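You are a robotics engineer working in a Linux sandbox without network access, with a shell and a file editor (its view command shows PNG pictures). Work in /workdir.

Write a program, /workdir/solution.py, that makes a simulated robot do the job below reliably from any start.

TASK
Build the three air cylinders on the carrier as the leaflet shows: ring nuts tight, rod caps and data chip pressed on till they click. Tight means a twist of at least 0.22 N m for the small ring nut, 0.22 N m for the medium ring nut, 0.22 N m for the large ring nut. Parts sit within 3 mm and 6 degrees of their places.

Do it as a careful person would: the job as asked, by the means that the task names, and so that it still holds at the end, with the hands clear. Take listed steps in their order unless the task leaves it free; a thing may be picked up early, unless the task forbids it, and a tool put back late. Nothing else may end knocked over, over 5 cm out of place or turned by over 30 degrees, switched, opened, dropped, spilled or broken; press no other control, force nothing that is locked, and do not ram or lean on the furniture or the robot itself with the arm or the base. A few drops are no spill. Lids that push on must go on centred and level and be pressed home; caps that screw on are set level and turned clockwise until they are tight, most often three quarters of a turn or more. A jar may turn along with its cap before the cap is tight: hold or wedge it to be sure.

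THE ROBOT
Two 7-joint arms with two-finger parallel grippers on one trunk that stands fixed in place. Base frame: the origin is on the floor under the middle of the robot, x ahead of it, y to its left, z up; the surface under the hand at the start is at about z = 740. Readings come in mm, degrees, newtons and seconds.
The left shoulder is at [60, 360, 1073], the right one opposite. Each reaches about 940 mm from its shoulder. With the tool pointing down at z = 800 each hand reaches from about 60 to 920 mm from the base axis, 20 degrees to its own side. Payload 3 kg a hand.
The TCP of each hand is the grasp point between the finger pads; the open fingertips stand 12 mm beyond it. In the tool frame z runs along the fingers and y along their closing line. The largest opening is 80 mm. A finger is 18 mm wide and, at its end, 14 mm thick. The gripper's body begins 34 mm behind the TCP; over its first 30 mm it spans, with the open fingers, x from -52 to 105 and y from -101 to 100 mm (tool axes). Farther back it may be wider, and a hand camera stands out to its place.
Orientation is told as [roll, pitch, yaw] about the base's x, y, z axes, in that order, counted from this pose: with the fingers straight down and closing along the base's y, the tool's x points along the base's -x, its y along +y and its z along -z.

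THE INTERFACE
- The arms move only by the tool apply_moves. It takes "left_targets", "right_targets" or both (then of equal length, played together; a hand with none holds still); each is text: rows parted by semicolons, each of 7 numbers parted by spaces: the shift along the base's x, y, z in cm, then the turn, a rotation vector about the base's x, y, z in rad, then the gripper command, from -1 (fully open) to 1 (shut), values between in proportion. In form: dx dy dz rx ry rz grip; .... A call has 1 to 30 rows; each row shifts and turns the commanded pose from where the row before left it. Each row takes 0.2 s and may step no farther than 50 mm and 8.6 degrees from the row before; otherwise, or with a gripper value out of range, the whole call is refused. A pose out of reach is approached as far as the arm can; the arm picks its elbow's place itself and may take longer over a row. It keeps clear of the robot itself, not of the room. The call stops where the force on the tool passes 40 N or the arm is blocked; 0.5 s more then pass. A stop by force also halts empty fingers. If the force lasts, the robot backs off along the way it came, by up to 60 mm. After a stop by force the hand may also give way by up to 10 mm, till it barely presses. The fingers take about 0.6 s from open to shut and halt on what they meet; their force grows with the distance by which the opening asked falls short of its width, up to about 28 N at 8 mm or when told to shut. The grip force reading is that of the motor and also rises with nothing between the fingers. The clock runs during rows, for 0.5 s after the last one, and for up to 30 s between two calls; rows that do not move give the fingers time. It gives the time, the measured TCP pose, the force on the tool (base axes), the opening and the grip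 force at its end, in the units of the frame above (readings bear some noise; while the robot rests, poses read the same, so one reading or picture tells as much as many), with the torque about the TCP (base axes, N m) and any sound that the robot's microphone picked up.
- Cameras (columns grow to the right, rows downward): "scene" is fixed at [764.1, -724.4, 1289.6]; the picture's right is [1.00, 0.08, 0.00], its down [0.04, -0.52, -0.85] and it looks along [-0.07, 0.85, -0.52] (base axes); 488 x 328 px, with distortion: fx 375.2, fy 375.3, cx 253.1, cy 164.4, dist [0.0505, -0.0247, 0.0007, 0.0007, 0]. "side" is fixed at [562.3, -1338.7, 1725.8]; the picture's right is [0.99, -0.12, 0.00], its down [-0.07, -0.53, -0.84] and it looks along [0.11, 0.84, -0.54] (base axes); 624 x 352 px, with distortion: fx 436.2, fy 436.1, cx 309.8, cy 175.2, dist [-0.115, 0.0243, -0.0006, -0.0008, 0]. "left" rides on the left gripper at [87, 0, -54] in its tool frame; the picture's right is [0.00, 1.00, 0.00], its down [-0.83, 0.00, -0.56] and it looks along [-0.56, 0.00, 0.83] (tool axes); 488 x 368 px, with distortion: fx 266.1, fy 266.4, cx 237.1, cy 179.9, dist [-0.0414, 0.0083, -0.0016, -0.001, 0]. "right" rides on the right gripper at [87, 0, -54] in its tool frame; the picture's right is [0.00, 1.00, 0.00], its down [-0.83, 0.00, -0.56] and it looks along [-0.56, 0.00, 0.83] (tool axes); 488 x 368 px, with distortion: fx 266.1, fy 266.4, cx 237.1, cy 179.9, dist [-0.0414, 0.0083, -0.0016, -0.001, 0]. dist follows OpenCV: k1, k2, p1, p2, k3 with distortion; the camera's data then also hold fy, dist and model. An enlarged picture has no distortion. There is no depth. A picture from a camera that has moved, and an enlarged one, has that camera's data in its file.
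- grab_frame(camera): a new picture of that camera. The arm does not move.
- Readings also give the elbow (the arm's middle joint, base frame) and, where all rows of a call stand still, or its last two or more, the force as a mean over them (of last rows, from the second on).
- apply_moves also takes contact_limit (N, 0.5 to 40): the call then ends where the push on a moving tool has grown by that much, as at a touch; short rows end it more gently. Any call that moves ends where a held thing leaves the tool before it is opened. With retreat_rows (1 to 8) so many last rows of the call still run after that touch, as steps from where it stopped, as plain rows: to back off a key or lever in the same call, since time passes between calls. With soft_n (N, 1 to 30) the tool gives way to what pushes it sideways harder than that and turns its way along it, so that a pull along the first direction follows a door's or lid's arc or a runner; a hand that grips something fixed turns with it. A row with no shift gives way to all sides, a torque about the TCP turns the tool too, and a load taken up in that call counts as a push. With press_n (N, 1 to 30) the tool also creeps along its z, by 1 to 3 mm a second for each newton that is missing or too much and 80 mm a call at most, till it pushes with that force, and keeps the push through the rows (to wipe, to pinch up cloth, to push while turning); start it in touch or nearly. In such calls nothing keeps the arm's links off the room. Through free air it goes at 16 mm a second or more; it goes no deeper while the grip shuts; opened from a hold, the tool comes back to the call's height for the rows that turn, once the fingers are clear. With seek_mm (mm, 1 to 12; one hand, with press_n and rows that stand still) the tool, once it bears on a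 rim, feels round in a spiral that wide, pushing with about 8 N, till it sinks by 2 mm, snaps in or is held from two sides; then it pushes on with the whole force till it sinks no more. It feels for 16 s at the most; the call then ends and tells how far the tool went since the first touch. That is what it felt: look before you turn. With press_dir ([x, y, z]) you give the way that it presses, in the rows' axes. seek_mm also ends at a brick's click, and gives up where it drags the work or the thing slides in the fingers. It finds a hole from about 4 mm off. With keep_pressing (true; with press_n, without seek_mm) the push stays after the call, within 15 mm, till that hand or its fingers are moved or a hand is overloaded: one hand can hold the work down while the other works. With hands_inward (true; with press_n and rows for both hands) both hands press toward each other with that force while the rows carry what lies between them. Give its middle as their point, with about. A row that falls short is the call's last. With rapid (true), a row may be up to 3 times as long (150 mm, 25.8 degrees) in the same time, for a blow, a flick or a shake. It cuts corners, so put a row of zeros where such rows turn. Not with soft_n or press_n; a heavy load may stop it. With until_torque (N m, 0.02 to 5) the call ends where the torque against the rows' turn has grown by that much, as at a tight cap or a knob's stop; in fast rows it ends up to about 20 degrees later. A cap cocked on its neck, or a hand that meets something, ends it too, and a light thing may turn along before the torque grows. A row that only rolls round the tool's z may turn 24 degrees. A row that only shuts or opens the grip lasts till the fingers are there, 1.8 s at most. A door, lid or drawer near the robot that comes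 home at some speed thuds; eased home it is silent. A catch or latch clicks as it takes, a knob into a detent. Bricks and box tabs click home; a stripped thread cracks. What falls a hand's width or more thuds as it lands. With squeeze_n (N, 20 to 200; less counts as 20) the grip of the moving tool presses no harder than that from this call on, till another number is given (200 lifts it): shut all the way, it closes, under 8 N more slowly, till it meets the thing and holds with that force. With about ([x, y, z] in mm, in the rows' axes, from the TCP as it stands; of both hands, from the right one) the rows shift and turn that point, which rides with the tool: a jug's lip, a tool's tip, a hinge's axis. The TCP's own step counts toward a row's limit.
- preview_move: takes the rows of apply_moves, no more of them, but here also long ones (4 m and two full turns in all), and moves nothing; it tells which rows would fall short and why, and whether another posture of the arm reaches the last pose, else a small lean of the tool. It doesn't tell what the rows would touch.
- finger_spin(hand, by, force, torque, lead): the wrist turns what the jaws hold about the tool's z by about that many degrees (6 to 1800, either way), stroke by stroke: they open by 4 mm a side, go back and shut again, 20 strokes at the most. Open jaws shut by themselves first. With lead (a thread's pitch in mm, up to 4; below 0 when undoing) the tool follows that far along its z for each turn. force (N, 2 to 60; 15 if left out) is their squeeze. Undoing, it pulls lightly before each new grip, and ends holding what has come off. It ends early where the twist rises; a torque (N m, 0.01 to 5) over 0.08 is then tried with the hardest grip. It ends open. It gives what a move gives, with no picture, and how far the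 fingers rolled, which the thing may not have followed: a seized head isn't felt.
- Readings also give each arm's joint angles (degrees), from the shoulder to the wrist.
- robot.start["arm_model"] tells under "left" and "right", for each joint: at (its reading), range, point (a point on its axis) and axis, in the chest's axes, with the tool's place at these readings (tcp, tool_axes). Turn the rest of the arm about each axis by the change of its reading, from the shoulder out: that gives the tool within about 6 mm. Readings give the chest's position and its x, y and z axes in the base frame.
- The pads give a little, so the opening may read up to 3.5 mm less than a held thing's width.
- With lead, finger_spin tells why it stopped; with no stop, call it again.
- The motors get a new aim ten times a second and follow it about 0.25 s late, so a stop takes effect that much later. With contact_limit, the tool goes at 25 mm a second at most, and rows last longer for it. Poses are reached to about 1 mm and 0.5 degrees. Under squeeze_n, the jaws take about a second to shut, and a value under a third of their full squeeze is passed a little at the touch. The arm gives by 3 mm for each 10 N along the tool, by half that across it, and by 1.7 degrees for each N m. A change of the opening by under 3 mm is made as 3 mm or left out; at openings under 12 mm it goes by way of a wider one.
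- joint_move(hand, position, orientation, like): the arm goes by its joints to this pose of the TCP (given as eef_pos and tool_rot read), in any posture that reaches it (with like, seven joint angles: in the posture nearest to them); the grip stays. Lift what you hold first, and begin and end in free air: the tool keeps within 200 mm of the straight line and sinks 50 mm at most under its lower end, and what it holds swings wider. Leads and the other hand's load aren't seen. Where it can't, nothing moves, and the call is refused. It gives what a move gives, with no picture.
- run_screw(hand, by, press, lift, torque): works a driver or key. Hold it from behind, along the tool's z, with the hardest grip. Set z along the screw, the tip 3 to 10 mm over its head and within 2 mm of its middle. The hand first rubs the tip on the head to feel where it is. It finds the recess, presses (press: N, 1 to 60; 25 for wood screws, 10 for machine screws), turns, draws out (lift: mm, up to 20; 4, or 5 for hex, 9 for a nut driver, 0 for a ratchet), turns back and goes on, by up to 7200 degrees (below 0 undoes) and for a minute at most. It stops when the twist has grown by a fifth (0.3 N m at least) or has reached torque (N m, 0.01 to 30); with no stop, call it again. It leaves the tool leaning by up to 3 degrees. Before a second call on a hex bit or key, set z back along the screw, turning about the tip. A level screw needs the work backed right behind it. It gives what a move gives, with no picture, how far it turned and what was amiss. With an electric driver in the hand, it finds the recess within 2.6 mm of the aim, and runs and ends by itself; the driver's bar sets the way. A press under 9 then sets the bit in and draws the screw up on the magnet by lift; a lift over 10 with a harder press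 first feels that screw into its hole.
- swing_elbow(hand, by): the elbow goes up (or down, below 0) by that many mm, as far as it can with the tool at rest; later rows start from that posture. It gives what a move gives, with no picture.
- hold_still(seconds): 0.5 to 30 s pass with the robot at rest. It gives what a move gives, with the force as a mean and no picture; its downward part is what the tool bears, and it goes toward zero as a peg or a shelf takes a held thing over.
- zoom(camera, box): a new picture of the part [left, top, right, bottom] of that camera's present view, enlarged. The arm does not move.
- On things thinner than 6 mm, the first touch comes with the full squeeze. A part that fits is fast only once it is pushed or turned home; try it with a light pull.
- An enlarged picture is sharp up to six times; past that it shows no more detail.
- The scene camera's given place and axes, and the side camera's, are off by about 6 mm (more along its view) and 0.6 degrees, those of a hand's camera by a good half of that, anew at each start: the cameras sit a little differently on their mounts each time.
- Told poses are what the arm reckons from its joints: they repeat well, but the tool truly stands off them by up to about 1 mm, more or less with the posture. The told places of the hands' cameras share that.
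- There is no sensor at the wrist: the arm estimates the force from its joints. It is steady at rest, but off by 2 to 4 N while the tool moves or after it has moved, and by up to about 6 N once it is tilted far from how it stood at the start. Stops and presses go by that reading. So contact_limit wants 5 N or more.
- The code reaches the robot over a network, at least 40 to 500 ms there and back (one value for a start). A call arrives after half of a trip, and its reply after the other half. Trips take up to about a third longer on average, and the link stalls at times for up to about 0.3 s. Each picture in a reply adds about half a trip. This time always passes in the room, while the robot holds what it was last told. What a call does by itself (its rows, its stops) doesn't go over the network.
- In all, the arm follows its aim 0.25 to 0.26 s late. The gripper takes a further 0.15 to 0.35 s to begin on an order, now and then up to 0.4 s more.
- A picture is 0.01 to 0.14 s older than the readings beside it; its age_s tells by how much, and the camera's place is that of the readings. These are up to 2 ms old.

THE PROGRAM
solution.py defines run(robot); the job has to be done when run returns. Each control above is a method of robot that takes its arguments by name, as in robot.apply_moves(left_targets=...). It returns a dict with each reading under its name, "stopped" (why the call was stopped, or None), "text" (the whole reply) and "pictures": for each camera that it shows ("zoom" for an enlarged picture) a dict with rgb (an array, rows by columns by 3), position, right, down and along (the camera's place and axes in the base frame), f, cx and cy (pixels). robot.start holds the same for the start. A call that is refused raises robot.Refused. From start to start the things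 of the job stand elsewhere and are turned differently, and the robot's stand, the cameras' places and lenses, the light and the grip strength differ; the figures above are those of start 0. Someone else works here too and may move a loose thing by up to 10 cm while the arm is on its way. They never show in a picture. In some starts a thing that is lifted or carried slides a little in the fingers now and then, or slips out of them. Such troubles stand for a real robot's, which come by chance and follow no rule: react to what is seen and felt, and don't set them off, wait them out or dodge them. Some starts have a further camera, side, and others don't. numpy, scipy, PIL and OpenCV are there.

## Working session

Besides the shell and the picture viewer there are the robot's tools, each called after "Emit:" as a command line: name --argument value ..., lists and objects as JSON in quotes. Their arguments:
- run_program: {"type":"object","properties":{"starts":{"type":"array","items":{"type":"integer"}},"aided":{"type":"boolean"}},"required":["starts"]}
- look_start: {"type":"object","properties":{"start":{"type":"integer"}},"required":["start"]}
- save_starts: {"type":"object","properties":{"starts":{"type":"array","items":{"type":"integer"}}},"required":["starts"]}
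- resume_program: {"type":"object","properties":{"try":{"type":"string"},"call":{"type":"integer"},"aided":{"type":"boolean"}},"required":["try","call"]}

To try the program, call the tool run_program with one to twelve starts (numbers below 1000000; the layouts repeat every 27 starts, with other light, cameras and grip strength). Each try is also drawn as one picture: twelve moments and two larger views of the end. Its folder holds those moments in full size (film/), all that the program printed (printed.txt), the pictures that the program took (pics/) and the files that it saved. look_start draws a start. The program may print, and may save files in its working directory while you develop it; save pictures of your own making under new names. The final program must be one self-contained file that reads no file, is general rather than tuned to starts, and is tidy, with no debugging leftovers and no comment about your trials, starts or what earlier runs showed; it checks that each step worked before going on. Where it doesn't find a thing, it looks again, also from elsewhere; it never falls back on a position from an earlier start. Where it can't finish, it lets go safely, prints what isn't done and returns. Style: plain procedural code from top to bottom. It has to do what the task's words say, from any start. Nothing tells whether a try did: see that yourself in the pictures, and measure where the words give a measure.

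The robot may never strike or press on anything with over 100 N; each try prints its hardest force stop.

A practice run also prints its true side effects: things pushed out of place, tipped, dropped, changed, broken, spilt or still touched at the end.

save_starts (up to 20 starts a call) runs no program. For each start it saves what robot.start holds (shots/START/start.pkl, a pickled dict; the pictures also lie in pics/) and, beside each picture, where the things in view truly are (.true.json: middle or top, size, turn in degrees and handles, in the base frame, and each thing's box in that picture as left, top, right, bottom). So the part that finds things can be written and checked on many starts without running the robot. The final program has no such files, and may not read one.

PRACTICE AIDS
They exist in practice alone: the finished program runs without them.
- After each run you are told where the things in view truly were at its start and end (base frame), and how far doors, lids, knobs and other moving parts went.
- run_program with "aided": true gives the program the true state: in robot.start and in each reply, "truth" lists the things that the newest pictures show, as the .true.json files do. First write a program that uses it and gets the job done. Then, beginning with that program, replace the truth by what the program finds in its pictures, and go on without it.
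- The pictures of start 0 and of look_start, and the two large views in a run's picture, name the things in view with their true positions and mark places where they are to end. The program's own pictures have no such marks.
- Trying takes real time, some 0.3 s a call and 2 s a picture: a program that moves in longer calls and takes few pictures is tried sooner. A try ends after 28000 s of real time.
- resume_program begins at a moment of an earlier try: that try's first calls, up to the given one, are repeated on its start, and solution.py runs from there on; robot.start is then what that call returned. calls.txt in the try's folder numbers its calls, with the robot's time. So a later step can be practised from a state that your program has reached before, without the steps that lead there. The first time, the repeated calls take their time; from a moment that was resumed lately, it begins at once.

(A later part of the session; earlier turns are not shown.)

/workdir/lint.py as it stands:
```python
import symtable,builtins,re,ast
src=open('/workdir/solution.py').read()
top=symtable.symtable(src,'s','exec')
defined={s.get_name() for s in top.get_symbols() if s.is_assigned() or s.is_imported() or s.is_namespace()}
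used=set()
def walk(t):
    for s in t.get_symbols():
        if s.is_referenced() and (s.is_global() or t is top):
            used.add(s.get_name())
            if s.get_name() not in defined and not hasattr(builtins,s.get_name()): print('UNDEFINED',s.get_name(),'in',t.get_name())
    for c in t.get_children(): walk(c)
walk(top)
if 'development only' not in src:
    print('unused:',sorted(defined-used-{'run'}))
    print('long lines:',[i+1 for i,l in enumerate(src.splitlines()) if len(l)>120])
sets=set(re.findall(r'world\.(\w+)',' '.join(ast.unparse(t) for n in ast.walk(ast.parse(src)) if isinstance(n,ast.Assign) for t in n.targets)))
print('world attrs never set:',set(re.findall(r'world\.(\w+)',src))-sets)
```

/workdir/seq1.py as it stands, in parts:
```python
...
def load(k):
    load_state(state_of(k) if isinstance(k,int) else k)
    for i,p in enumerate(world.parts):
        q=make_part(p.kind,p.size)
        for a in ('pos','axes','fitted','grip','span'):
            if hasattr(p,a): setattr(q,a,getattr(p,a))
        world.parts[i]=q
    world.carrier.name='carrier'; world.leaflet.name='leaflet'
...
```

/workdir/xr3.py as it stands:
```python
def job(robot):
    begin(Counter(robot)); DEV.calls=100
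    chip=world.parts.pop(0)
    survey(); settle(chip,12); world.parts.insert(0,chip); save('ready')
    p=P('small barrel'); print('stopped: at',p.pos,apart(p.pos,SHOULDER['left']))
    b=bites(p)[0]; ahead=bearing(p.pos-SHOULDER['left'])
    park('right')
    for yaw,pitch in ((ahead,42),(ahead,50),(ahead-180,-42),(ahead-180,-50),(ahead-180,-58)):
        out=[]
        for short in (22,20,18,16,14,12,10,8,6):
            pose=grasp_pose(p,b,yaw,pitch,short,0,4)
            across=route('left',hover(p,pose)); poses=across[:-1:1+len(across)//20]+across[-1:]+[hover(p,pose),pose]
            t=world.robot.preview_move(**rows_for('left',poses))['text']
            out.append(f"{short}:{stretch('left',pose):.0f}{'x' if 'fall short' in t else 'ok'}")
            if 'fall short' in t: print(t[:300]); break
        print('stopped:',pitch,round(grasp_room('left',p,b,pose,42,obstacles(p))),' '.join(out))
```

```bash
cd /workdir && cat dev.py xd.py | head -150; cat mk.sh; sed -i 's/^    begin(Counter(robot)); DEV.calls=100/    robot.start["pictures"]={h:robot.grab_frame(camera=h)["pictures"][h] for h in SIDE}\n    begin(Counter(robot)); DEV.calls=100/' xr3.py; head -4 xr3.py; ./mk.sh dev.py xd.py xr3.py
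```

```text
# ---- development only
import pickle, time, os, sys
np.set_printoptions(precision=2,suppress=True,linewidth=200)
DEV=SimpleNamespace(n=0,calls=0,fits=[],truth={},was=set())
def P(name): return next(p for p in world.parts if p.name==name)
def st(h='left'):
    r=world.reply
    extra=' | '.join(l for l in r['text'].split('\n') if not l.startswith(('left_','right_','chest','time_s')) and 'joints allow' not in l)
    extra=extra.replace('the force on the tool changed by as much as was asked; the commanded pose now lies on the row\'s line, as far along as the tool got','touch')
    return f"[{DEV.calls}] t={r['time_s']} {pose_of(h)} F={r[h+'_wrist_force']} M={r[h+'_moment']} j={[round(v) for v in r[h+'_joint angles']]} w={r[h+'_grip_width']} gf={r[h+'_finger_force']} {extra}"
class Counter:
    def __init__(s,r): s._r=r; s.start=r.start; s.Refused=r.Refused
    def __getattr__(s,n):
        f=getattr(s._r,n)
        def g(**k):
            r=f(**k); DEV.calls+=1
            for t in r.get('truth',[]) if isinstance(r,dict) else []:
                c=np.array(t['centre'],float); old=DEV.truth.get(t['name']); DEV.truth[t['name']]=c
                held=any(p is not None and p.name==t['name'] for p in world.held.values())
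                if old is not None and np.linalg.norm(c-old)>3 and not held and t['name'] not in DEV.was: print(f'!! [{DEV.calls}] moved',t['name'],old,'->',c,{k:v for k,v in t.items() if k not in('name','centre','box')})
                (DEV.was.add if held else DEV.was.discard)(t['name'])
            DEV.was|={p.name for p in world.held.values() if p is not None}
            if r.get('stopped') or 'heard' in r['text']: print(f'!  [{DEV.calls}]',str(r.get('stopped'))[:110],[l for l in r['text'].splitlines() if l.startswith('heard')])
            return r
        return g
def overlay(view,part,pos,axes):
    im=np.ascontiguousarray(view.rgb[:,:,::-1])
    e=outline(part,pos,axes,view)
    for u,v in project(view,pos+e[:,:3]@axes.T): cv2.circle(im,(int(u*16),int(v*16)),12,(0,255,0),-1,cv2.LINE_AA,4)
    return im
_fit_part=fit_part
def fit_part(part,views,spread,frame=None,pivot=None):
    pos,axes,sup=_fit_part(part,views,spread,frame,pivot)
    if part.kind not in('carrier','leaflet') and getattr(DEV,'verbose',True):
        DEV.n+=1
        os.makedirs('fits',exist_ok=True)
        im=overlay(views[0],part,pos,axes); cv2.putText(im,f'{DEV.n} {part.name} {sup:.2f}',(4,28),0,.6,(0,255,255),2)
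        cv2.imwrite(f'fits/{DEV.n:03d}.jpg',im)
        print(f'   fit {DEV.n} {part.name}{" (held)" if frame is not None else ""} sup={sup:.2f} pos={pos} d={pos-part.pos} tilt={np.degrees(axes[:2,2])} yaw={bearing(axes[:,0]):.1f}')
        if sup<.72 or (part.kind=="piston" and not upright(part)): pickle.dump((part,[vars(v) for v in views],spread,frame,pivot,world.parts,(pos,axes,sup)),open(f'fits/{DEV.n:03d}.pkl','wb'))
    return pos,axes,sup
def save(tag):
    d={k:v for k,v in vars(world).items() if k not in('robot','reply')}
    pickle.dump((d,DEV.calls,DEV.n),open(f'state_{tag}.pkl','wb')); print(f'== state {tag} at call {DEV.calls}')
def restore(robot,path):
    d,DEV.calls,DEV.n=pickle.load(open('/workdir/runs/'+path,'rb'))
    vars(world).update(d); world.robot=Counter(robot); world.reply=robot.start
    for i,p in enumerate(world.parts):
        q=make_part(p.kind,p.size); q.span=q.width
        for a in ('pos','axes','fitted','grip','span','bite'):
            if hasattr(p,a): setattr(q,a,getattr(p,a))
        world.parts[i]=q
        for h in SIDE:
            if world.held[h] is p: world.held[h]=q
    if not hasattr(world,'yaw'): world.yaw={h:SIDE[h]*reading(h,'joint angles')[6] for h in SIDE}
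    world.carrier.name='carrier'; world.leaflet.name='leaflet'
def rel(part): return foot_of(part)
def tr(word):
    for t in world.robot.grab_frame(camera='left').get('truth',[]):
        if word in t['name']: print('   T',t['name'],t['centre'],t['yaw'],t['tilt'],{k:v for k,v in t.items() if k not in('name','centre','yaw','tilt','size','foot_top_z')})
# ---- logging wrappers (development only)
def _wrap(name,after):
    f=globals()[name]
    def g(*a,**k):
        r=f(*a,**k); after(r,*a,**k); return r
    globals()[name]=g
def _surveyed(r):
    DEV.verbose=True
    print('survey',world.reply['time_s'],round(time.process_time()),world.carrier.pos,world.leaflet.pos,round(bearing(world.leaflet.axes[:,0])))
    for t in world.robot.start.get('truth',[]):
        d=P(t['name']).pos[:2]-t['centre'][:2]
        if np.linalg.norm(d)>3: print('  off',t['name'],d)
    save('survey')
_wrap('survey',_surveyed)
_wrap('line_up',lambda r,part:print('LINED',part.name,rel(part),part.grip[0],st()))
_wrap('lower',lambda r,part,h:print('LOW',round(r,1),rel(part),st()))
_wrap('press',lambda r,*f:print('PRESSED',f,st()))
_wrap('centre',lambda r,part,g,n:print('CENTRED',g,n,rel(part)))
_wrap('look_round',lambda r,p:print('!! LOOKED ROUND',p))
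_wrap('spin',lambda r,*a,**k:print('SPIN',a,st()))
_wrap('wrench',lambda r,*a,**k:print('WRENCH',round(r,2),st()))
_wrap('pick',lambda r,part,*a:print('PICKED',r.hand,part.name,f'room {r.room:.0f} at {r.bite.at} {r.bite.offset} {r.bite.endwise} {r.pose[3:]}',part.grip[0],part.grip[1][:,2],st(r.hand)) if r else print('REPLAN',part.name,part.axes[:,2]))
_wrap('set_down',lambda r,hand,part,*a:print('SET',hand,part.name,part.pos))
_wrap('let_go',lambda r,hand,part,*a:print('LETGO',hand,'tilt',round(np.degrees(np.arccos(min(1,part.axes[2,2])))),'wound',round(winding(hand,pose_of(hand))),'bend',round(forearm_slope(hand,pose_of(hand))-pose_of(hand)[4]*np.cos(np.radians(winding(hand,pose_of(hand))))),st(hand)))
_wrap('build',lambda r,part:save(part.name.replace(' ','_')))
_find_again=find_again
def find_again(part):
    print('!!! LOST',part.name,part.pos,st(),st('right')); save(f'lost{DEV.calls}')
    for t in world.robot.grab_frame(camera='scene').get('truth',[]):
        if t['name']==part.name or t.get('tilt'): print('   T',t)
    _find_again(part); print('!!! FOUND',part.name,middle(part),part.axes[:,2])
_run=run
def job(robot): _run(Counter(robot))
def run(robot):
    DEV.verbose=False
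    out=sys.stdout; sys.stdout=open('log.txt','w',buffering=1)
    try: job(robot)
    except Exception:
        import traceback; traceback.print_exc(file=sys.stdout); print('stopped: CRASH',repr(sys.exc_info()[1]))
    finally:
        sys.stdout=out
        L=open('log.txt').read().splitlines()
        for l in [l for l in L if l.startswith(('!! [','!!! L','stopped','not done','the '))][-5:]: print(l[:170])
        print('cpu',round(time.process_time()))
_identify=identify
def identify(view,part,place,toppled):
    was=DEV.verbose; DEV.verbose=False
    r=_identify(view,part,place,toppled); DEV.verbose=was
    if was: print(f'   ident [{DEV.calls}] {part.name} at {place.round()} -> {r[3].name} {r[0]:.2f} {r[1]+r[2][:,2]*r[3].height/2} tilt {tilt_of(r[2]):.0f}')
    return r
_free_spot=free_spot
def free_spot(hand,part,tilt,keep):
    r=_free_spot(hand,part,tilt,keep); print('SPOT',hand,part.name,tilt,r,'left',round(tilt_left(part,part.grip))); return r
#!/bin/bash
cd /workdir; cat src/*.py "$@" > solution.py; python3 -m py_compile solution.py && wc -l solution.py
python3 lint.py
def job(robot):
    robot.start["pictures"]={h:robot.grab_frame(camera=h)["pictures"][h] for h in SIDE}
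    begin(Counter(robot)); DEV.calls=100
    chip=world.parts.pop(0)
2025 solution.py
world attrs never set: set()
```

```bash
cd /workdir && cat src/47_survey.py
```

```text
# ---------------------------------------------------------------- finding things

# The tilts from which a part is tried when it may lean on something.
LEANS = (0, 10, 20, 32, 45, 60, 75, 90, 105, 125, 150, 180)


def table_spots(xs, ys, step):
    x, y = np.meshgrid(np.arange(*xs, step), np.arange(*ys, step))
    return np.stack([x.ravel(), y.ravel(), np.full(x.size, world.table)], 1)


def open_picture(view):
    """1 where the picture may show something new, 0 where the fingers or known parts cover it."""
    shapes = [view.tcp + box_surface(np.array(low) - 1.5, np.array(high) + 1.5, 99) @ view.tool.T
              for low, high in finger_boxes(view.opening)]
    for part in world.parts:
        for r, *ends in solids_of(part) if part.pos is not None else ():
            rims = np.vstack([ring_edge(r, z, 0, (0, 0), 9)[:, :3] for z in ends])
            shapes.append(part.pos + rims @ part.axes.T)
    mask = np.ones(view.rgb.shape[:2], np.float32)
    for shape in shapes:
        if ((shape - view.eye) @ view.axes[2]).min() > 5:
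            cv2.fillConvexPoly(mask, cv2.convexHull(project(view, shape).astype(np.int32)), 0)
    return cv2.copyMakeBorder(mask[2:-2, 2:-2], 2, 2, 2, 2, cv2.BORDER_CONSTANT, value=0)


def scan(view, outlines, eye, spots, yaws, gap):
    """How well the view bears out each of the outlines at each spot, turned there by its yaw."""
    planes, mask = colour_planes(view, .5), open_picture(view)
    contrast = .3 * np.percentile(planes[..., BRIGHT], 70)
    for edges in outlines:
        across = unit(np.cross(edges[:, 3:6], edges[:, :3] - eye))
        across *= np.where((across * edges[:, 6:9]).sum(1) < 0, -gap, gap)[:, None]
        pairs = np.stack([edges[:, :3] + across, edges[:, :3] - across], 1).astype(np.float32)
        keep = np.arange(len(spots))
        for stride in (max(1, len(edges) // 11), 1):
            colours, scores = edges[::stride, 9], np.zeros(len(spots))
            x, y, z = np.moveaxis(pairs[::stride, :, None], -1, 0)
            for some in np.array_split(keep, 1 + len(keep) * len(colours) // 150000):
                c, s = np.cos(np.radians(yaws[some])), np.sin(np.radians(yaws[some]))
                pixels = project(view, np.stack([x * c - y * s, x * s + y * c, z + 0 * c], -1) + spots[some])
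                values = pick_plane(planes, pixels, colours)
                step = (values[:, 0] - values[:, 1]) / contrast
                step = np.where(colours[:, None] == EITHER, np.abs(step), step)
                scores[some] = (np.tanh(step) * sample(mask, pixels[:, 0])).mean(0)
            keep = np.argsort(-scores)[:max(200, len(spots) // 25)]
        yield scores


def find_fixture(kind, views, xs, step):
    """The carrier or the leaflet, or None if the views do not show it."""
    spots, turns = table_spots(xs, (-300, 550), step), np.arange(-30, 31, step / 2)
    spots, yaws = np.repeat(spots, len(turns), 0), np.tile(turns, len(spots))
    thing, eye = make_fixture(kind, spots[0], 0), np.array([-300.0, 0, 330])
    scores = sum(next(scan(view, [shown_edges(thing, eye, 4)], eye, spots, yaws, .5 * step)) for view in views)
    thing = make_fixture(kind, spots[scores.argmax()], yaws[scores.argmax()])
    thing.pos, thing.axes, support = fit_part(thing, views, (5, 5, .01, .01, .01, 2))
    return thing if scores.max() > .25 and support > .4 else None


def template(part, axes, eye):
    """The outline of a part that is turned so and rests on the table, seen from the spot under its middle."""
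    stand_in, pos = copy(part), resting(part, axes)
    stand_in.foot = part.foot if tilt_of(axes) > 70 else 0.0
    stand_in.sides = telling_sides(part) if tilt_of(axes) > 70 else part.sides
    edges = own_outline(stand_in, (eye - pos) @ axes, 4.0 if part.radius > 14 else 2.5)
    edges[:, :9] = (edges[:, :9].reshape(-1, 3) @ axes.T).reshape(-1, 9)
    edges[:, :3] += pos
    return edges


def proposals(view, part, spots, tilt):
    """The likeliest poses in a view of a part that has this tilt: (score, pos, axes)."""
    count = 1 + int(np.sin(np.radians(tilt)) * (59.5 if part.height > 50 else 23.5))
    turns = [about_z(heading) @ turn([0, tilt, 0]) for heading in np.arange(count) * 360 / count]
    facing, eye = bearing((view.eye - spots).T), np.array([220.0, 0, 330])
    scores = np.array(list(scan(view, [template(part, axes, eye) for axes in turns], eye, spots, facing,
                                1.2 if part.kind == "piston" else 2.0)))
    choice, scores, found = scores.argmax(0), scores.max(0), []
    for _ in range(3):
        best = scores.argmax()
        axes = about_z(facing[best]) @ turns[choice[best]]
        found.append((scores[best], spots[best] + resting(part, axes), axes))
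        scores[apart(spots, spots[best]) < 22] = 0
    return found


def recognise(views, part, proposal):
    """Tries a proposed pose: (support, pos, axes, part). It takes more than one close-up to lift it off the table."""
    trial, view, free = copy(part), views[0], len(views) > 1
    score, trial.pos, trial.axes = proposal
    if score < .05:
        return 0.0, trial.pos, trial.axes, part
    pos, axes, support = fit_propped(trial, views) if free else fit_resting(trial, view, 1.2)
    shown = len(outline(part, pos, axes, view)) / len(own_outline(part, (view.eye - pos) @ axes, 1.2))
    points = part_points(part, pos, axes)
    sunk = leaflet_gap(points).min() < -8 or not free and carrier_gap(points).min() < -3
    return min(support * min(1.0, shown / .7) + .15 * free, .5 if sunk else 1.0), pos, axes, part


def missing():
    return [part for part in world.parts if part.pos is None]


def loose():
    """The parts that are neither fitted nor held."""
    return [part for part in world.parts if not part.fitted and all(part is not p for p in world.held.values())]


def taken(place, *leave_out):
    """Whether a known part stands at that place."""
    known = obstacles(*leave_out)
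    return (apart(known[:, :2], place[:2]) < known[:, 2] + 3).any()


def open_spots(view):
    """Places on the table that the view shows."""
    spots = table_spots((500, 1020), (-420, 720), 2.5)
    spots = spots[in_picture(view, project(view, spots))]
    back = (spots - world.leaflet.pos) @ world.leaflet.axes[:, 0]
    sight = view.eye + (spots - view.eye) * np.array([.55, .7, .85, 1])[:, None, None]
    covered = (back > -5) & (leaflet_gap(sight.reshape(-1, 3)).reshape(4, -1) < 8).any(0)
    return spots[~covered]


def sights_of(place, view):
    """The close-up, and up to two earlier ones of the same search that show the place from other sides."""
    views = [view]
    for other in world.close_ups:
        alike = max(unit(place - other.eye) @ unit(place - known.eye) for known in views)
        if other.hand == view.hand and alike < .97 and in_picture(other, project(other, place), 120):
            views.append(other)
    world.close_ups.append(view)
    return views[:3]


def identify(views, part, place, toppled):
    """Which of the parts of this one's colour the close-ups show, and how it rests: (support, pos, axes, part)."""
    view, dark = views[0], (BLACK, EITHER)
    rivals = [p for p in loose() if (p.colour == part.colour or p.colour in dark and part.colour in dark)
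              and (p.pos is None or apart(p.pos, place) < 130 or not toppled)]
    spots = table_spots(place[0] + np.array([-24, 25]), place[1] + np.array([-24, 25]), 1.5)
    best = max((recognise([view], p, proposals(view, p, spots, tilt)[0])
                for p in rivals for tilt in p.tilts[:3 if toppled else 1]), key=lambda found: found[0])
    if len(views) > 1 and .25 < best[0] < .85:
        leans = sorted((proposals(view, part, spots[::2], tilt)[0] for tilt in LEANS), key=lambda lean: -lean[0])
        for lean in leans[:6]:
            found = recognise(views, part, lean) if best[0] < .85 else best
            best = found if found[0] > best[0] + .05 else best
    return best


def find_parts(hand, toppled=False):
    """Looks for the missing parts from where the hand is; they stand on the table unless they may have toppled."""
    view, tried = grab(hand), []
    spots = open_spots(view)
    spots = spots if toppled else spots[carrier_gap(spots) > 6]
    ranked = [(score, part, pos + axes[:, 2] * part.height / 2) for part in missing()
              for tilt in part.tilts[:3 if toppled else 1] for score, pos, axes in proposals(view, part, spots, tilt)]
    for score, part, place in sorted(ranked, key=lambda r: -r[0]):
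        again = any(p is part and apart(place, other) < 12 for p, other in tried)
        if score < (.08 if part.kind == "piston" else .2) or part.pos is not None or taken(place) or again:
            continue
        tried.append((part, place))
        close = look_at(hand, place, max(part.radius + .35 * part.height + 14, 42))
        views = sights_of(place, close) if toppled else [close]
        support, pos, axes, winner = identify(views, part, place, toppled)
        doubtful = winner.kind == "rod cap" or winner.pos is not None or toppled and len(views) == 1
        if support > (.82 if doubtful else .7) and not taken(pos + axes[:, 2] * winner.height / 2, winner):
            before, winner.pos, winner.axes = winner.axes[:, 2], pos, axes
            if winner.kind in ("spring", "data chip") and axes[:, 2] @ (before + .3 * UP) < 0:  # both ends look alike
                winner.pos, winner.axes = end_for_end(winner)
            tell_ends(winner, close)


def look_out(hand, x, y, yaw=0.0):
    world.opening[hand] = 80.0
    travel(hand, within_reach(hand, np.array([x, y, world.table + 270, yaw, 0])))


def search(lookouts, toppled=False):
    """Looks round the table from one place after another until every part is found."""
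    for hand, x, y, yaw in lookouts:
        if missing():
            park(OTHER[hand])
            look_out(hand, x, y, yaw)
            find_parts(hand, toppled)
    if missing():
        raise Trouble(f"the {missing()[0].name} is nowhere to be seen")


def close_up(hand, part, margin):
    return look_at(hand, middle(part), part.radius + part.height * .35 + margin + 4)


def spot_part(hand, part, shift=3.0):
    """Looks at a resting part from where the hand is and corrects its pose. Gives whether it is there."""
    view, trial = close_up(hand, part, 2.5 * shift), copy(part)
    trial.pos, trial.axes, support = fit_resting(part, view, shift)
    if .2 < support < .6:  # the hand may stand a little higher or lower than the arm tells
        support = max(support, fit_part(trial, [view], (.6, .6, .6, .01, .01, .01))[2] - .1)
    if support > .45:
        part.pos, part.axes = trial.pos, trial.axes
        if world.opening[hand] and not part.fitted:
            tell_ends(part, view)
    return support > .45


def look_round(place):
    """Checks the loose parts round a place from above, and looks for all that are missing."""
    x, y, _ = place
    hand = "left" if y > -20 else "right"
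    near = [(hand, max(x - back, 470), y + aside, yaw)
            for back, aside, yaw in ((100, 0, 0), (60, 80, -40), (60, -80, 40))]
    world.close_ups = []
    park(OTHER[hand])
    look_out(*near[0])
    for part in loose():
        if part.pos is not None and apart(part.pos, place) < 150 and not spot_part(hand, part):
            part.pos = None
    search(near + list(LOOKOUTS), True)


def find_again(part):
    """Looks for a lost part, first round the place where it was last."""
    place, part.pos, part.fitted = part.pos, None, False
    for hand in SIDE:
        pose = aim_of(hand)
        if pose[2] < world.table + 150:
            move(hand, within_reach(hand, raised(pose, world.table + 150 - pose[2])))
    look_round(place)


def survey():
    """Finds the carrier, calibrates both cameras on it, and finds the leaflet and the parts."""
    world.carrier = find_fixture("carrier", [grab("left")], (600, 920), 4.0)
    for x, y in ((600, 200), (640, 60), (640, 380)):
        if world.carrier is None:
            send("right", leg(aim_of("right"), parking("right")))
            send("left", leg(aim_of("left"), np.array([x, y, world.table + 270, 0, 0])))
            world.carrier = find_fixture("carrier", [grab("left")], (600, 920), 4.0)
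    if world.carrier is None:
        raise Trouble("the carrier is nowhere to be seen")
    park("left")
    calibrate("right")
    look_out("right", 590, -130)
    calibrate("left")
    views = [grab("right")]
    for x, y in ((600, 300), (680, 170), (680, 420)):
        if world.leaflet is None:
            look_out("left", x, y)
            views.append(grab("left"))
            world.leaflet = find_fixture("leaflet", views, (760, 1100), 6.0)
    if world.leaflet is None:
        raise Trouble("the leaflet is nowhere to be seen")
    find_parts("right")
    find_parts("left")
    search(LOOKOUTS)
    world.front = min(part.pos[0] for part in world.parts)
```

Emit:
resume_program --try "042_start58" --call 100

```text
start 58: the program ran to its end; ended at 215 s after 78 calls; force stops 0; side effects: none; picture: runs/044_start58/film.png
truly, at the start (base frame, mm): small barrel middle [921.0, 365.0, 771.0], turned -116.0 degrees; small piston middle [693.0, -94.0, 788.0], turned -62.0 degrees; small spring middle [745.0, 587.0, 757.0], turned -116.0 degrees; small guide bush middle [568.0, 415.0, 751.0], turned -60.0 degrees; medium barrel middle [762.0, -52.0, 771.0], turned -116.0 degrees; medium piston middle [652.0, 319.0, 788.0], turned -73.0 degrees; medium spring middle [639.0, -111.0, 757.0], turned -84.0 degrees; medium guide bush middle [697.0, 425.0, 751.0], turned -65.0 degrees; large barrel middle [641.0, 48.0, 771.0], turned -89.0 degrees; large piston middle [714.0, 347.0, 788.0], turned -72.0 degrees; large spring middle [587.0, -83.0, 757.0], turned -123.0 degrees; large guide bush middle [809.0, 443.0, 751.0], turned -105.0 degrees; small ring nut middle [796.0, -125.0, 748.0], turned -107.0 degrees; small rod cap middle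 [599.0, -267.0, 748.0], turned -55.0 degrees; medium ring nut middle [559.0, 528.0, 748.0], turned -105.0 degrees; medium rod cap middle [843.0, -244.0, 748.0], turned -76.0 degrees
truly, at the end (base frame, mm): small barrel middle [978.0, 304.0, 771.0], turned -119.0 degrees; small piston middle [693.0, -94.0, 788.0], turned -62.0 degrees; small spring middle [745.0, 587.0, 757.0], turned -116.0 degrees; small guide bush middle [568.0, 415.0, 751.0], turned -60.0 degrees; medium barrel middle [762.0, -52.0, 771.0], turned -116.0 degrees; medium piston middle [652.0, 319.0, 788.0], turned -73.0 degrees; medium spring middle [639.0, -111.0, 757.0], turned -84.0 degrees; medium guide bush middle [697.0, 425.0, 751.0], turned -65.0 degrees; large barrel middle [641.0, 48.0, 771.0], turned -89.0 degrees; large piston middle [714.0, 347.0, 788.0], turned -72.0 degrees; large spring middle [587.0, -83.0, 757.0], turned -123.0 degrees; large guide bush middle [809.0, 443.0, 751.0], turned -105.0 degrees; small ring nut middle [796.0, -125.0, 748.0], turned -107.0 degrees; small rod cap middle [599.0, -267.0, 748.0], turned -55.0 degrees; medium ring nut middle [559.0, 528.0, 748.0], turned -105.0 degrees; medium rod cap middle [843.0, -244.0, 748.0], turned -76.0 degrees
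stopped: 42 14 22:716ok 20:718ok 18:720ok 16:722ok 14:724x
stopped: 50 -5 22:713ok 20:715ok 18:717ok 16:719ok 14:720ok 12:722x
stopped: -42 14 22:716ok 20:718ok 18:720ok 16:722ok 14:724x
stopped: -50 -5 22:713ok 20:715ok 18:717ok 16:719ok 14:720ok 12:722x
stopped: -58 -5 22:715ok 20:717ok 18:719ok 16:721ok 14:723x
cpu 19
```

```bash
cd /workdir && ./mk.sh >/dev/null && cat src/60_build.py; ls runs/042_start55 runs/044_start58; ls runs | sed 's/_start.*//' | sort | uniq -c | tr '\n' ' '
```

```text
# ---------------------------------------------------------------- fitting the parts

# Heights of a part's foot over the table: where it passes a rod's tip or a rim, and where it sits.
GATES = {"data chip": [18], "barrel": [20], "piston": [74], "spring": [118], "guide bush": [118, 74],
         "ring nut": [118, 77], "rod cap": [118]}
SEAT = {"data chip": 12, "barrel": 12, "piston": 22, "spring": 34, "guide bush": 68, "ring nut": 65, "rod cap": 109}
# How low the fingers take each part, and by how much it may stop short of that.
DEPTH = {"data chip": (11, 5.5), "barrel": (11.2, 2.8), "piston": (21.2, 2.8), "spring": (56, 2.5),
         "guide bush": (67.2, 2.8), "ring nut": (67.6, 4.5), "rod cap": (108, 5.5)}
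THREAD_START, THREAD_PITCH, OVER_RODS = 69.6, 1.5, 86.7
# The twist (N m) that a nut is turned to, and the least that is accepted at each further go.
FIRM_TWIST, ENOUGH_TWIST = .38, (.3, .3, .3, .27, .27, .24, .24)


def part_of(kind, size):
    return next(part for part in world.parts if (part.kind, part.size) == (kind, size))


def place_of(part, height):
    """A point at that height on the axis along which the part goes in."""
    if part.kind in ("data chip", "barrel"):
        return on_carrier(SOCKET if part.kind == "data chip" else POCKETS[part.size], height)
    base = part_of("barrel" if part.kind in ("piston", "ring nut") else "piston", part.size)
    return np.array([*base.pos[:2], world.table + height])


def fitting_pose(part, height):
    """The left hand's pose that has the part on its axis, with its foot at that height."""
    yaw = bearing(world.carrier.axes[:, 0])
    if part.foot:
        yaw = wrap(yaw - bearing((TOOL_DOWN @ part.grip[1])[:, 0]) + 10, 90) - 10
    return pose_for(part.grip, place_of(part, height), yaw)


def foot_of(part):
    """Where the held part's foot is, counted from the table under its place."""
    return carried(pose_of("left"), part.grip)[0] - place_of(part, 0)


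def line_up(part):
    """Brings the held part over its place."""
    first = GATES[part.kind][0]
    travel("left", fitting_pose(part, first + 12))
    if not check_grip("left", part) or abs(fitting_pose(part, first)[4]) > 5:
        raise Stuck(f"the {part.name} sits askew in the fingers")
    move("left", fitting_pose(part, first + 5), step=4)


def centre(part, gate, nudge):
    """Takes out what the arm has strayed from the part's axis, just above that height."""
    for height in (gate + 3.5, gate + 2.5):
        error = np.array([*nudge, height]) - foot_of(part)
        if np.linalg.norm(error[:2]) > .55:
            move("left", aim_of("left") + np.array([*(error * [.8, .8, 1]), 0, 0]), contact_limit=9)


def lower(part, height):
    """Lowers the held part's foot to that height. Gives by how much it has stopped short."""
    start, way = aim_of("left"), foot_of(part)[2] - height
    poses = leg(start, raised(start, -min(way, 10.0)), 2.5)
    if way > 10:
        poses += leg(poses[-1], raised(start, -way), 5)
    send("left", poses + poses[-1:], contact_limit=9)
    return foot_of(part)[2] - height


def insert(part):
    """Lowers the held part into its place; where it sticks, lifts it, looks and aims anew."""
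    gates, (depth, slack), nudge = GATES[part.kind], DEPTH[part.kind], np.zeros(2)
    for attempt in range(4):
        line_up(part)
        for gate, goal in zip(gates, [g + 5 for g in gates[1:]] + [depth]):
            centre(part, gate, nudge)
            if lower(part, goal) > slack:
                break
        if attempt > 1 and foot_of(part)[2] > depth + slack and part.kind != "ring nut":
            send("left", [aim_of("left")] * 4, press_n=9, seek_mm=4)
            lower(part, depth)
        if foot_of(part)[2] < depth + slack:
            return
        nudge = -.7 * unit(foot_of(part)[:2] - nudge) if attempt else nudge
        move("left", raised(aim_of("left"), gates[0] + 12 - foot_of(part)[2]), step=8)
    raise Stuck(f"the {part.name} does not go in")


def settle(part, height):
    part.pos, part.axes, part.fitted = place_of(part, height), world.carrier.axes, True


def height_of(part):
    """Looks at a part on its axis. Gives its foot's height, or None if it is not seen there."""
    pos, axes, support = fit_part(part, [close_up("left", part, 6)], (.5, .5, 2, .01, .01, .01))
    return pos[2] - world.table if support > .45 else None


def over_place(part, height):
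    """The left hand's upright pose on the part's axis, with the TCP at that height."""
    return np.array([*place_of(part, height), bearing(world.carrier.axes[:, 0]), 0])


def clicked():
    return any("snap" in sound or "click" in sound for sound in world.heard)


def press(*forces):
    """Presses down, harder each time, until it clicks; then eases off."""
    for force in forces:
        send("left", [aim_of("left")] * 8, press_n=force)
        if clicked():
            break
    send("left", [raised(aim_of("left"), .25 * force)] * 2)


def press_home(part):
    """Presses a part on till it clicks: in the fingers, and failing that with the shut fingertips on its top."""
    if world.held["left"] is not None:
        if not clicked():
            press(15, 22)
        let_go("left", part, 22)
    if not clicked():
        top = SEAT[part.kind] + part.height + 12.2
        check_fitted(part, 4)
        travel("left", over_place(part, top + 10))
        set_fingers("left", 0)
        move("left", over_place(part, top), step=2.5, contact_limit=8)
        press(22, 30, 30)
        move("left", over_place(part, top + 15), step=8)
        set_fingers("left", part.span + 10)
    if not clicked() and part.kind == "data chip":
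        (part.pos, part.axes), part.fitted = end_for_end(part), False
        raise Stuck("the data chip does not click on this way up")
    if not clicked():
        raise Trouble(f"the {part.name} does not click on")


def straddle(part, height):
    """Sets the open fingers round the nut at that height, coming round the way that tightens it."""
    pose = over_place(part, max(height + part.hold, OVER_RODS))
    world.held["left"] = None
    set_fingers("left", part.span + 10)
    move("left", raised(aim_of("left"), 5), pose + [0, 0, 5, 12, 0])
    move("left", pose, step=3, contact_limit=8)


def spin(by, **options):
    """Turns the nut with light fingers while the hand sinks along. Gives whether the nut resisted."""
    lead = np.clip((pose_of("left")[2] - world.table - OVER_RODS) / 3, .5, THREAD_PITCH) * np.sign(by)
    take_reply("left", world.robot.finger_spin(hand="left", by=by, force=15, lead=float(lead), **options), True)
    world.held["left"], world.opening["left"] = None, opening_of("left")
    world.yaw["left"] = bearing(world.aim["left"][0] - SHOULDER["left"]) + reading("left", "joint angles")[6]
    return "twist" in (world.reply["stopped"] or "")


def wrench(part):
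    """Turns the nut on in small steps with the full grip. Gives the greatest twist that it bore."""
    idle = peak = reading("left", "moment")[2]
    set_fingers("left", 0)
    for _ in range(26):
        send("left", [aim_of("left") - [0, 0, 0, 1.5, 0]])
        peak = max(peak, reading("left", "moment")[2])
        if peak > idle + FIRM_TWIST:
            break
    set_fingers("left", part.span + 10)
    return peak - max(idle, reading("left", "moment")[2])


def tighten(part):
    """Runs the nut down to its seat and turns it until it bears well over the twist that is asked for."""
    seat, height = SEAT[part.kind], THREAD_START
    if world.held["left"] is None:
        check_fitted(part, 4)
    for enough in ENOUGH_TWIST:
        if world.held["left"] is None or abs(pose_of("left")[4]) > 1.5 or pose_of("left")[2] < world.table + 88:
            straddle(part, height)
        resisted = spin(min(round(360 * max(height - seat, .5) / THREAD_PITCH) + 150, 1500))
        settle(part, seat + 1)
        height = height_of(part)
        if height is None:
            raise Lost(part, "is not on its thread")
        if height < seat + 2.5:
            straddle(part, seat)
            if wrench(part) > enough:
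                return let_go("left", part, 22)
        elif resisted:
            spin(-360, torque=.5)
    raise Trouble(f"the {part.name} does not get tight")


def in_place(part, proud):
    """Looks whether a part sits in its place, or at most that much above it."""
    expected = SEAT[part.kind] + proud / 2
    settle(part, expected)
    if part.kind == "spring":
        return coil_contrast(part, close_up("left", part, 6)) > .13
    height = height_of(part)
    if height is None or abs(height - expected) > 2.5 + proud / 2:
        return False
    settle(part, SEAT[part.kind])
    spot_part("left", part, .8)
    return True


def check_fitted(part, proud=0.0):
    """Makes sure of a released part's place, if need be from other sides."""
    above = over_place(part, max(aim_of("left")[2] - world.table, 150))
    for swing in (0, 40, -40):
        if swing:
            travel("left", above + [0, 0, 0, swing, 0])
        if in_place(part, proud):
            return
    raise Lost(part, "does not sit in its place")


def fit_in(part):
    """Takes a part from the table and fits it; one that slips out over its place may have fallen into it."""
    fetch(part)
    world.heard = []
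    try:
        insert(part)
    except Lost:
        if apart(part.pos, place_of(part, 0)) > 20:
            raise
        let_go("left", part, 22)
    if part.kind == "ring nut":
        tighten(part)
    elif part.kind in ("data chip", "rod cap"):
        press_home(part)
    elif world.held["left"] is not None:
        let_go("left", part, 40 if part.kind == "spring" else 22)
    check_fitted(part)


runs/042_start55:
calls.txt
film
film.png
pics
printed.txt
solution.py

runs/044_start58:
calls.txt
film
film.png
log.txt
pics
printed.txt
solution.py
state_ready.pkl
state_survey.pkl
      1 003       1 004       1 005       1 006       1 007       1 008       1 009       4 010       6 011       1 012       1 013       1 014       1 015       1 016      12 017      12 018       1 019      12 020       1 021       1 022       1 023       1 024       6 025       1 026       4 027      12 028       1 029       1 030       8 031       1 032       1 033       1 034       1 035      12 036      12 037       1 038       1 039       6 040       4 041      12 042       1 043       1 044 
```

```bash
cd /workdir && f=$(ls shots/*/pics/*scene*.true.json | head -1); python3 - <<E
import json
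d=json.load(open("$f"))
d=d if isinstance(d,list) else d.get('things',d)
for t in d:
    if 'spring' in t['name'] or 'piston' in t['name']: print(t)
E
grep -h "T .*spring" runs/*/log.txt runs/*/printed.txt | head -30; grep -h "spring" runs/041_start*/log.txt | grep -E "LINED|CENTRED|LOW" | head -20
```

```text
{'name': 'small piston', 'centre': [665.0, -43.0, 788.0], 'size': [24.0, 24.0, 96.0], 'yaw': -95.0, 'tilt': 0, 'foot_top_z': [740.0, 836.0], 'box': [231, 176, 242, 215]}
{'name': 'small spring', 'centre': [735.0, 577.0, 757.0], 'size': [19.0, 19.0, 34.0], 'yaw': -88.0, 'tilt': 0, 'foot_top_z': [740.0, 773.0], 'box': [274, 99, 279, 109]}
{'name': 'medium piston', 'centre': [574.0, 393.0, 788.0], 'size': [31.0, 31.0, 96.0], 'yaw': -87.0, 'tilt': 0, 'foot_top_z': [740.0, 836.0], 'box': [221, 100, 231, 130]}
{'name': 'medium spring', 'centre': [611.0, -137.0, 757.0], 'size': [21.0, 21.0, 34.0], 'yaw': -117.0, 'tilt': 0, 'foot_top_z': [740.0, 773.0], 'box': [200, 224, 210, 242]}
{'name': 'large piston', 'centre': [615.0, 301.0, 788.0], 'size': [39.0, 39.0, 96.0], 'yaw': -109.0, 'tilt': 0, 'foot_top_z': [740.0, 836.0], 'box': [228, 112, 241, 145]}
{'name': 'large spring', 'centre': [574.0, -81.0, 757.0], 'size': [25.0, 25.0, 34.0], 'yaw': -110.0, 'tilt': 0, 'foot_top_z': [740.0, 773.0], 'box': [187, 205, 200, 224]}
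SET right medium spring [681.42 -89.92 740.13]
SET right medium spring [692.53 -74.86 739.89]
SET right medium spring [ 659.32 -119.18  741.16]
SET right medium spring [692.82 -75.48 740.06]
!!! LOST small spring [629.94  18.47 796.59] [70] t=108.9 [601.   35.9 831.7 148.8 -85. ] F=[-0.1, -0.7, 0.5] M=[0.08, -0.02, 0.2] w=28.1 gf=0.0  [70] t=108.9 [ 469.4 -499.4 1020.6    0.     0.2] F=[-0.3, 1.2, -0.8] M=[-0.01, 0.02, -0.1] w=80.0 gf=0.1 
   T {'name': 'small spring', 'centre': [663.0, -2.0, 749.0], 'size': [19.0, 19.0, 34.0], 'yaw': 58.0, 'tilt': 90, 'foot_top_z': [737.0, 762.0]}
!!! LOST medium spring [631.9  206.4  796.74] [87] t=109.4 [599.9  215.2  831.2  165.11 -85.2 ] F=[4.4, 1.1, 3.5] M=[0.04, 0.53, -0.08] w=30.4 gf=0.0  [87] t=109.4 [ 470.2 -500.2 1019.5    0.1   -0.1] F=[-0.2, 0.6, 0.9] M=[-0.04, 0.01, -0.02] w=80.1 gf=0.1 
   T {'name': 'medium spring', 'centre': [642.0, 203.0, 750.0], 'size': [21.0, 21.0, 34.0], 'yaw': 75.0, 'tilt': 90, 'foot_top_z': [737.0, 764.0]}
!!! LOST small spring [624.24  58.81 798.14] [69] t=106.5 [ 599.1   35.1  832.4 -135.9  -85.1] F=[-2.3, -0.4, -0.4] M=[-0.01, 0.08, 0.12] j=[47, 50, 4, 99, -86, 90, -31] w=28.5 gf=0.1  [69] t=106.5 [ 469.6 -499.3 1020.     0.1    0.2] F=[1.1, 1.1, -1.9] M=[-0.14, 0.13, 0.04] j=[-6, -16, -12, 144, -4, 52, -16] w=80.0 gf=0.0 
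   T {'name': 'small spring', 'centre': [624.0, 58.0, 757.0], 'size': [19.0, 19.0, 34.0], 'yaw': 177.0, 'tilt': 0, 'foot_top_z': [740.0, 773.0]}
SET left small spring [619.25  58.84 740.02]
SET right medium spring [ 622.01 -165.58  739.92]
SET right medium spring [694.97 -59.43 740.08]
SET right medium spring [ 658.23 -118.47  740.93]
   T {'name': 'small spring', 'centre': [815.0, 241.0, 766.0], 'size': [19.0, 19.0, 34.0], 'yaw': -102.0, 'tilt': 107, 'foot_top_z': [749.0, 783.0]}
SET right medium spring [ 648.61 -134.65  740.81]
SET right medium spring [ 670.22 -105.56  739.85]
SET right medium spring [700.07 -61.53 740.37]
SET right medium spring [ 635.96 -151.78  739.81]
!!! LOST large spring [669.48 -34.28 790.05] [266] t=423.3 [668.2 -34.2 825.2 -21.4  -0. ] F=[-1.4, 1.2, -0.7] M=[-0.11, -0.05, -0.1] j=[22, 50, 15, 82, -14, 50, 19] w=37.4 gf=0.0  [266] t=423.3 [ 470.2 -500.  1019.1    0.    -0.1] F=[0.5, -0.6, 0.0] M=[0.14, 0.05, 0.04] j=[2, -17, -20, 144, -7, 52, -13] w=79.9 gf=0.0 
   T {'name': 'large spring', 'centre': [627.0, -76.0, 757.0], 'size': [25.0, 25.0, 34.0], 'yaw': -58.0, 'tilt': 0, 'foot_top_z': [740.0, 773.0]}
!!! LOST large spring [ 605.94 -109.55  766.62] [284] t=426.5 [ 605.8 -109.9  801.3  -36.9    0.1] F=[-0.7, 0.7, -0.3] M=[-0.02, -0.19, -0.19] j=[30, 51, 13, 83, -14, 48, 11] w=37.6 gf=0.1  [284] t=426.5 [ 470.7 -500.7 1019.9   -0.2   -0. ] F=[0.6, 0.6, 0.2] M=[0.02, 0.07, -0.04] j=[8, -18, -27, 144, -10, 52, -11] w=49.5 gf=0.1 
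   T {'name': 'large spring', 'centre': [569.0, -149.0, 757.0], 'size': [25.0, 25.0, 34.0], 'yaw': -101.0, 'tilt': 0, 'foot_top_z': [740.0, 773.0]}
SET right medium spring [704.79 -60.38 740.12]
!!! LOST medium spring [704.79 -60.38 740.12] [295] t=510.9 [705.3 -59.3 800.2 -56.9  -0.4] F=[-0.1, 0.2, 1.4] M=[0.15, -0.05, 0.15] j=[28, 62, 8, 62, -8, 57, -20] w=35.7 gf=0.2  [295] t=510.9 [ 469.5 -500.7 1019.9    0.    -0.1] F=[-1.0, 0.6, 0.5] M=[-0.23, -0.1, 0.14] j=[-6, -16, -13, 144, -5, 52, -15] w=30.0 gf=0.0 
   T {'name': 'medium spring', 'centre': [631.0, -78.0, 757.0], 'size': [21.0, 21.0, 34.0], 'yaw': -99.0, 'tilt': 0, 'foot_top_z': [740.0, 773.0]}
!!! LOST large spring [684.44   1.11 813.09] [331] t=579.1 [683.5   1.2 847.5 -12.7  -0.3] F=[0.8, -0.5, 0.8] M=[0.14, 0.19, 0.27] j=[28, 46, 3, 84, -3, 51, 19] w=37.6 gf=0.2  [331] t=579.1 [ 469.6 -500.6 1019.8   -0.2   -0.1] F=[-0.3, -1.4, 0.9] M=[0.04, -0.1, 0.15] j=[-7, -16, -12, 144, -4, 52, -15] w=80.2 gf=0.1 
   T {'name': 'large spring', 'centre': [682.0, -22.0, 752.0], 'size': [25.0, 25.0, 34.0], 'yaw': -55.0, 'tilt': 90, 'foot_top_z': [735.0, 770.0]}
!!! LOST large spring [689.92 -58.71 742.59] [353] t=623.5 [ 470.5  500.6 1020.6   -0.1   -0.2] F=[-1.0, 0.2, 1.4] M=[0.05, -0.16, 0.3] j=[6, -17, -25, 144, -9, 53, -12] w=80.2 gf=0.0  [353] t=623.5 [689.3  -59.1  792.6  145.37 -54.2 ] F=[0.7, -2.1, 0.1] M=[0.18, 0.07, 0.29] j=[46, 49, -15, 96, -72, 42, -49] w=34.6 gf=0.0 
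   T {'name': 'large spring', 'centre': [689.0, -60.0, 757.0], 'size': [25.0, 25.0, 34.0], 'yaw': 105.0, 'tilt': 180, 'foot_top_z': [740.0, 773.0]}
LINED small spring [  0.3    0.33 124.64] [-0.9  -0.26 35.31] [474] t=769.7 [765.3 243.  900.5  -0.1   0.2] F=[-0.2, -1.7, 3.1] M=[0.21, 0.2, 0.07] j=[27, 42, -22, 85, 18, 56, 0] w=17.7 gf=27.6 
LINED small spring [ -0.47  -1.13 122.53] [-1.37 -0.49 32.99] [313] t=594.5 [764.1 241.8 895.7  -0.3  -0.2] F=[-0.6, -0.1, -0.2] M=[0.08, -0.18, -0.18] j=[5, 40, 6, 85, -5, 55, 12] w=17.8 gf=33.4 
LINED large spring [  0.42   0.51 122.98] [-0.   -0.83 34.14] [342] t=651.6 [766.8  69.1 897.3   0.1   0.2] F=[-2.2, -0.2, 0.6] M=[0.08, -0.25, -0.02] j=[18, 51, 6, 67, -6, 62, 25] w=23.5 gf=32.8 
LINED small spring [ -0.82   0.89 123.54] [-1.67 -0.09 33.41] [328] t=526.3 [764.1 242.5 897.2  -0.5  -0.3] F=[-0.6, -0.1, 1.5] M=[0.21, -0.03, -0.08] j=[10, 40, -1, 85, 1, 55, 9] w=17.4 gf=40.6 
LINED medium spring [ -0.88   1.24 123.45] [-1.57  0.02 33.9 ] [361] t=586.0 [764.1 161.5 897.6  -0.3  -0.2] F=[-1.3, -1.8, -0.3] M=[0.17, 0.01, 0.05] j=[15, 44, 1, 80, -1, 57, 16] w=19.3 gf=40.9 
LINED large spring [  0.52   0.2  122.99] [-1.76 -0.17 34.67] [377] t=611.4 [764.2  68.3 897.9  -0.    0. ] F=[1.3, -0.1, 1.8] M=[0.13, 0.29, -0.02] j=[21, 50, 2, 68, -1, 62, 23] w=23.5 gf=41.1 
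LINED small spring [  0.43  -0.21 123.83] [-2.18  0.07 33.21] [257] t=419.3 [764.6 241.9 897.4   0.    0.4] F=[-1.5, 0.5, 0.6] M=[-0.07, -0.08, -0.09] j=[7, 40, 3, 86, -3, 54, 11] w=17.6 gf=44.7 
LINED medium spring [  0.24  -0.04 122.9 ] [ 0.92  0.16 32.02] [334] t=575.9 [768.  160.2 895.3   0.1  -0.2] F=[0.3, 0.6, -0.7] M=[-0.12, 0.12, 0.0] j=[16, 45, 0, 78, 0, 58, 16] w=19.4 gf=45.3 
LINED large spring [  0.23  -0.79 123.05] [-0.13  0.05 34.17] [349] t=604.2 [766.   67.  897.6  -0.   -0. ] F=[0.3, 1.0, -1.4] M=[-0.13, 0.06, 0.06] j=[22, 51, 1, 66, -1, 63, 23] w=23.5 gf=44.6 
```

```bash
cd /workdir && ls runs/042_start55/pics | wc -l; ls runs/042_start55/pics | head -8; cat runs/042_start55/printed.txt; grep -n -c . runs/042_start55/calls.txt; sed -n '255,375p' runs/042_start55/calls.txt | cut -c1-110 | awk 'NR%1==0' | grep -n -E "zoom" | head -50; grep -n "def coil_contrast" -A22 src/20_vision.py
```

```text
370
000_left.json
000_left.png
000_right.json
000_right.png
000_scene.json
000_scene.png
000_side.json
000_side.png
the large ring nut is not where it was; looking for it
the three cylinders are built
531
1:255 391.2 s zoom
2:256 391.5 s zoom
5:259 395.8 s zoom
8:262 400.4 s zoom
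10:264 402.4 s zoom
12:266 407.5 s zoom
18:272 417.9 s zoom
19:273 418.2 s zoom
22:276 423.1 s zoom
25:279 427.5 s zoom
27:281 429.5 s zoom
30:284 437.7 s zoom
39:293 451.2 s zoom
40:294 451.6 s zoom
44:298 462.5 s zoom
47:301 467.6 s zoom
49:303 469.6 s zoom
52:306 473.6 s zoom
60:314 492.2 s zoom
63:317 497.1 s zoom
65:319 499.1 s zoom
68:322 506.6 s zoom
74:328 579.9 s zoom
97:351 609.2 s zoom
98:352 609.5 s zoom
101:355 614.7 s zoom
104:358 619.6 s zoom
106:360 621.6 s zoom
109:363 629.1 s zoom
116:370 703.9 s zoom
381:def coil_contrast(part, view):
382-    """How much brighter than its surroundings a spring's top coil shows on both sides of the rod."""
383-    plane, coil = colour_planes(view, .8)[..., BRIGHT] + 6, ring_edge(part.width / 2 - .8, 33.2, EITHER, (1, 0), .7)
384-    coil = coil[np.abs(coil[:, :3] @ view.axes[0]) > ROD[part.size] + 1]
385-    places = part.pos + box_surface([-2, -2, 0], [2, 2, 0], .4)[:, None]
386-    inside, on, outside = (sample(plane, project(view, places + coil[:, :3] + by * coil[:, 6:9]))
387-                           for by in (-1.2, 0, 1.2))
388-    return np.median(np.log(on / np.maximum(inside, outside)), 1).max()
389-
390-
391-def tell_ends(part, view):
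392-    """Turns a resting part's pose end for end if the view shows that its mouth is at the other end."""
393-    facing = unit(view.eye - middle(part)) @ part.axes[:, 2]
394-    if part.mouth and abs(facing) > .35:
395-        turned = copy(part)
396-        turned.pos, turned.axes = end_for_end(part)
397-        turned.pos, turned.axes, _ = fit_resting(turned, view, 1.0)
398-        if mouth_contrast(turned, view) > .2 if facing > 0 else mouth_contrast(part, view) < .1:
399-            part.pos, part.axes = turned.pos, turned.axes
400-
401-
```

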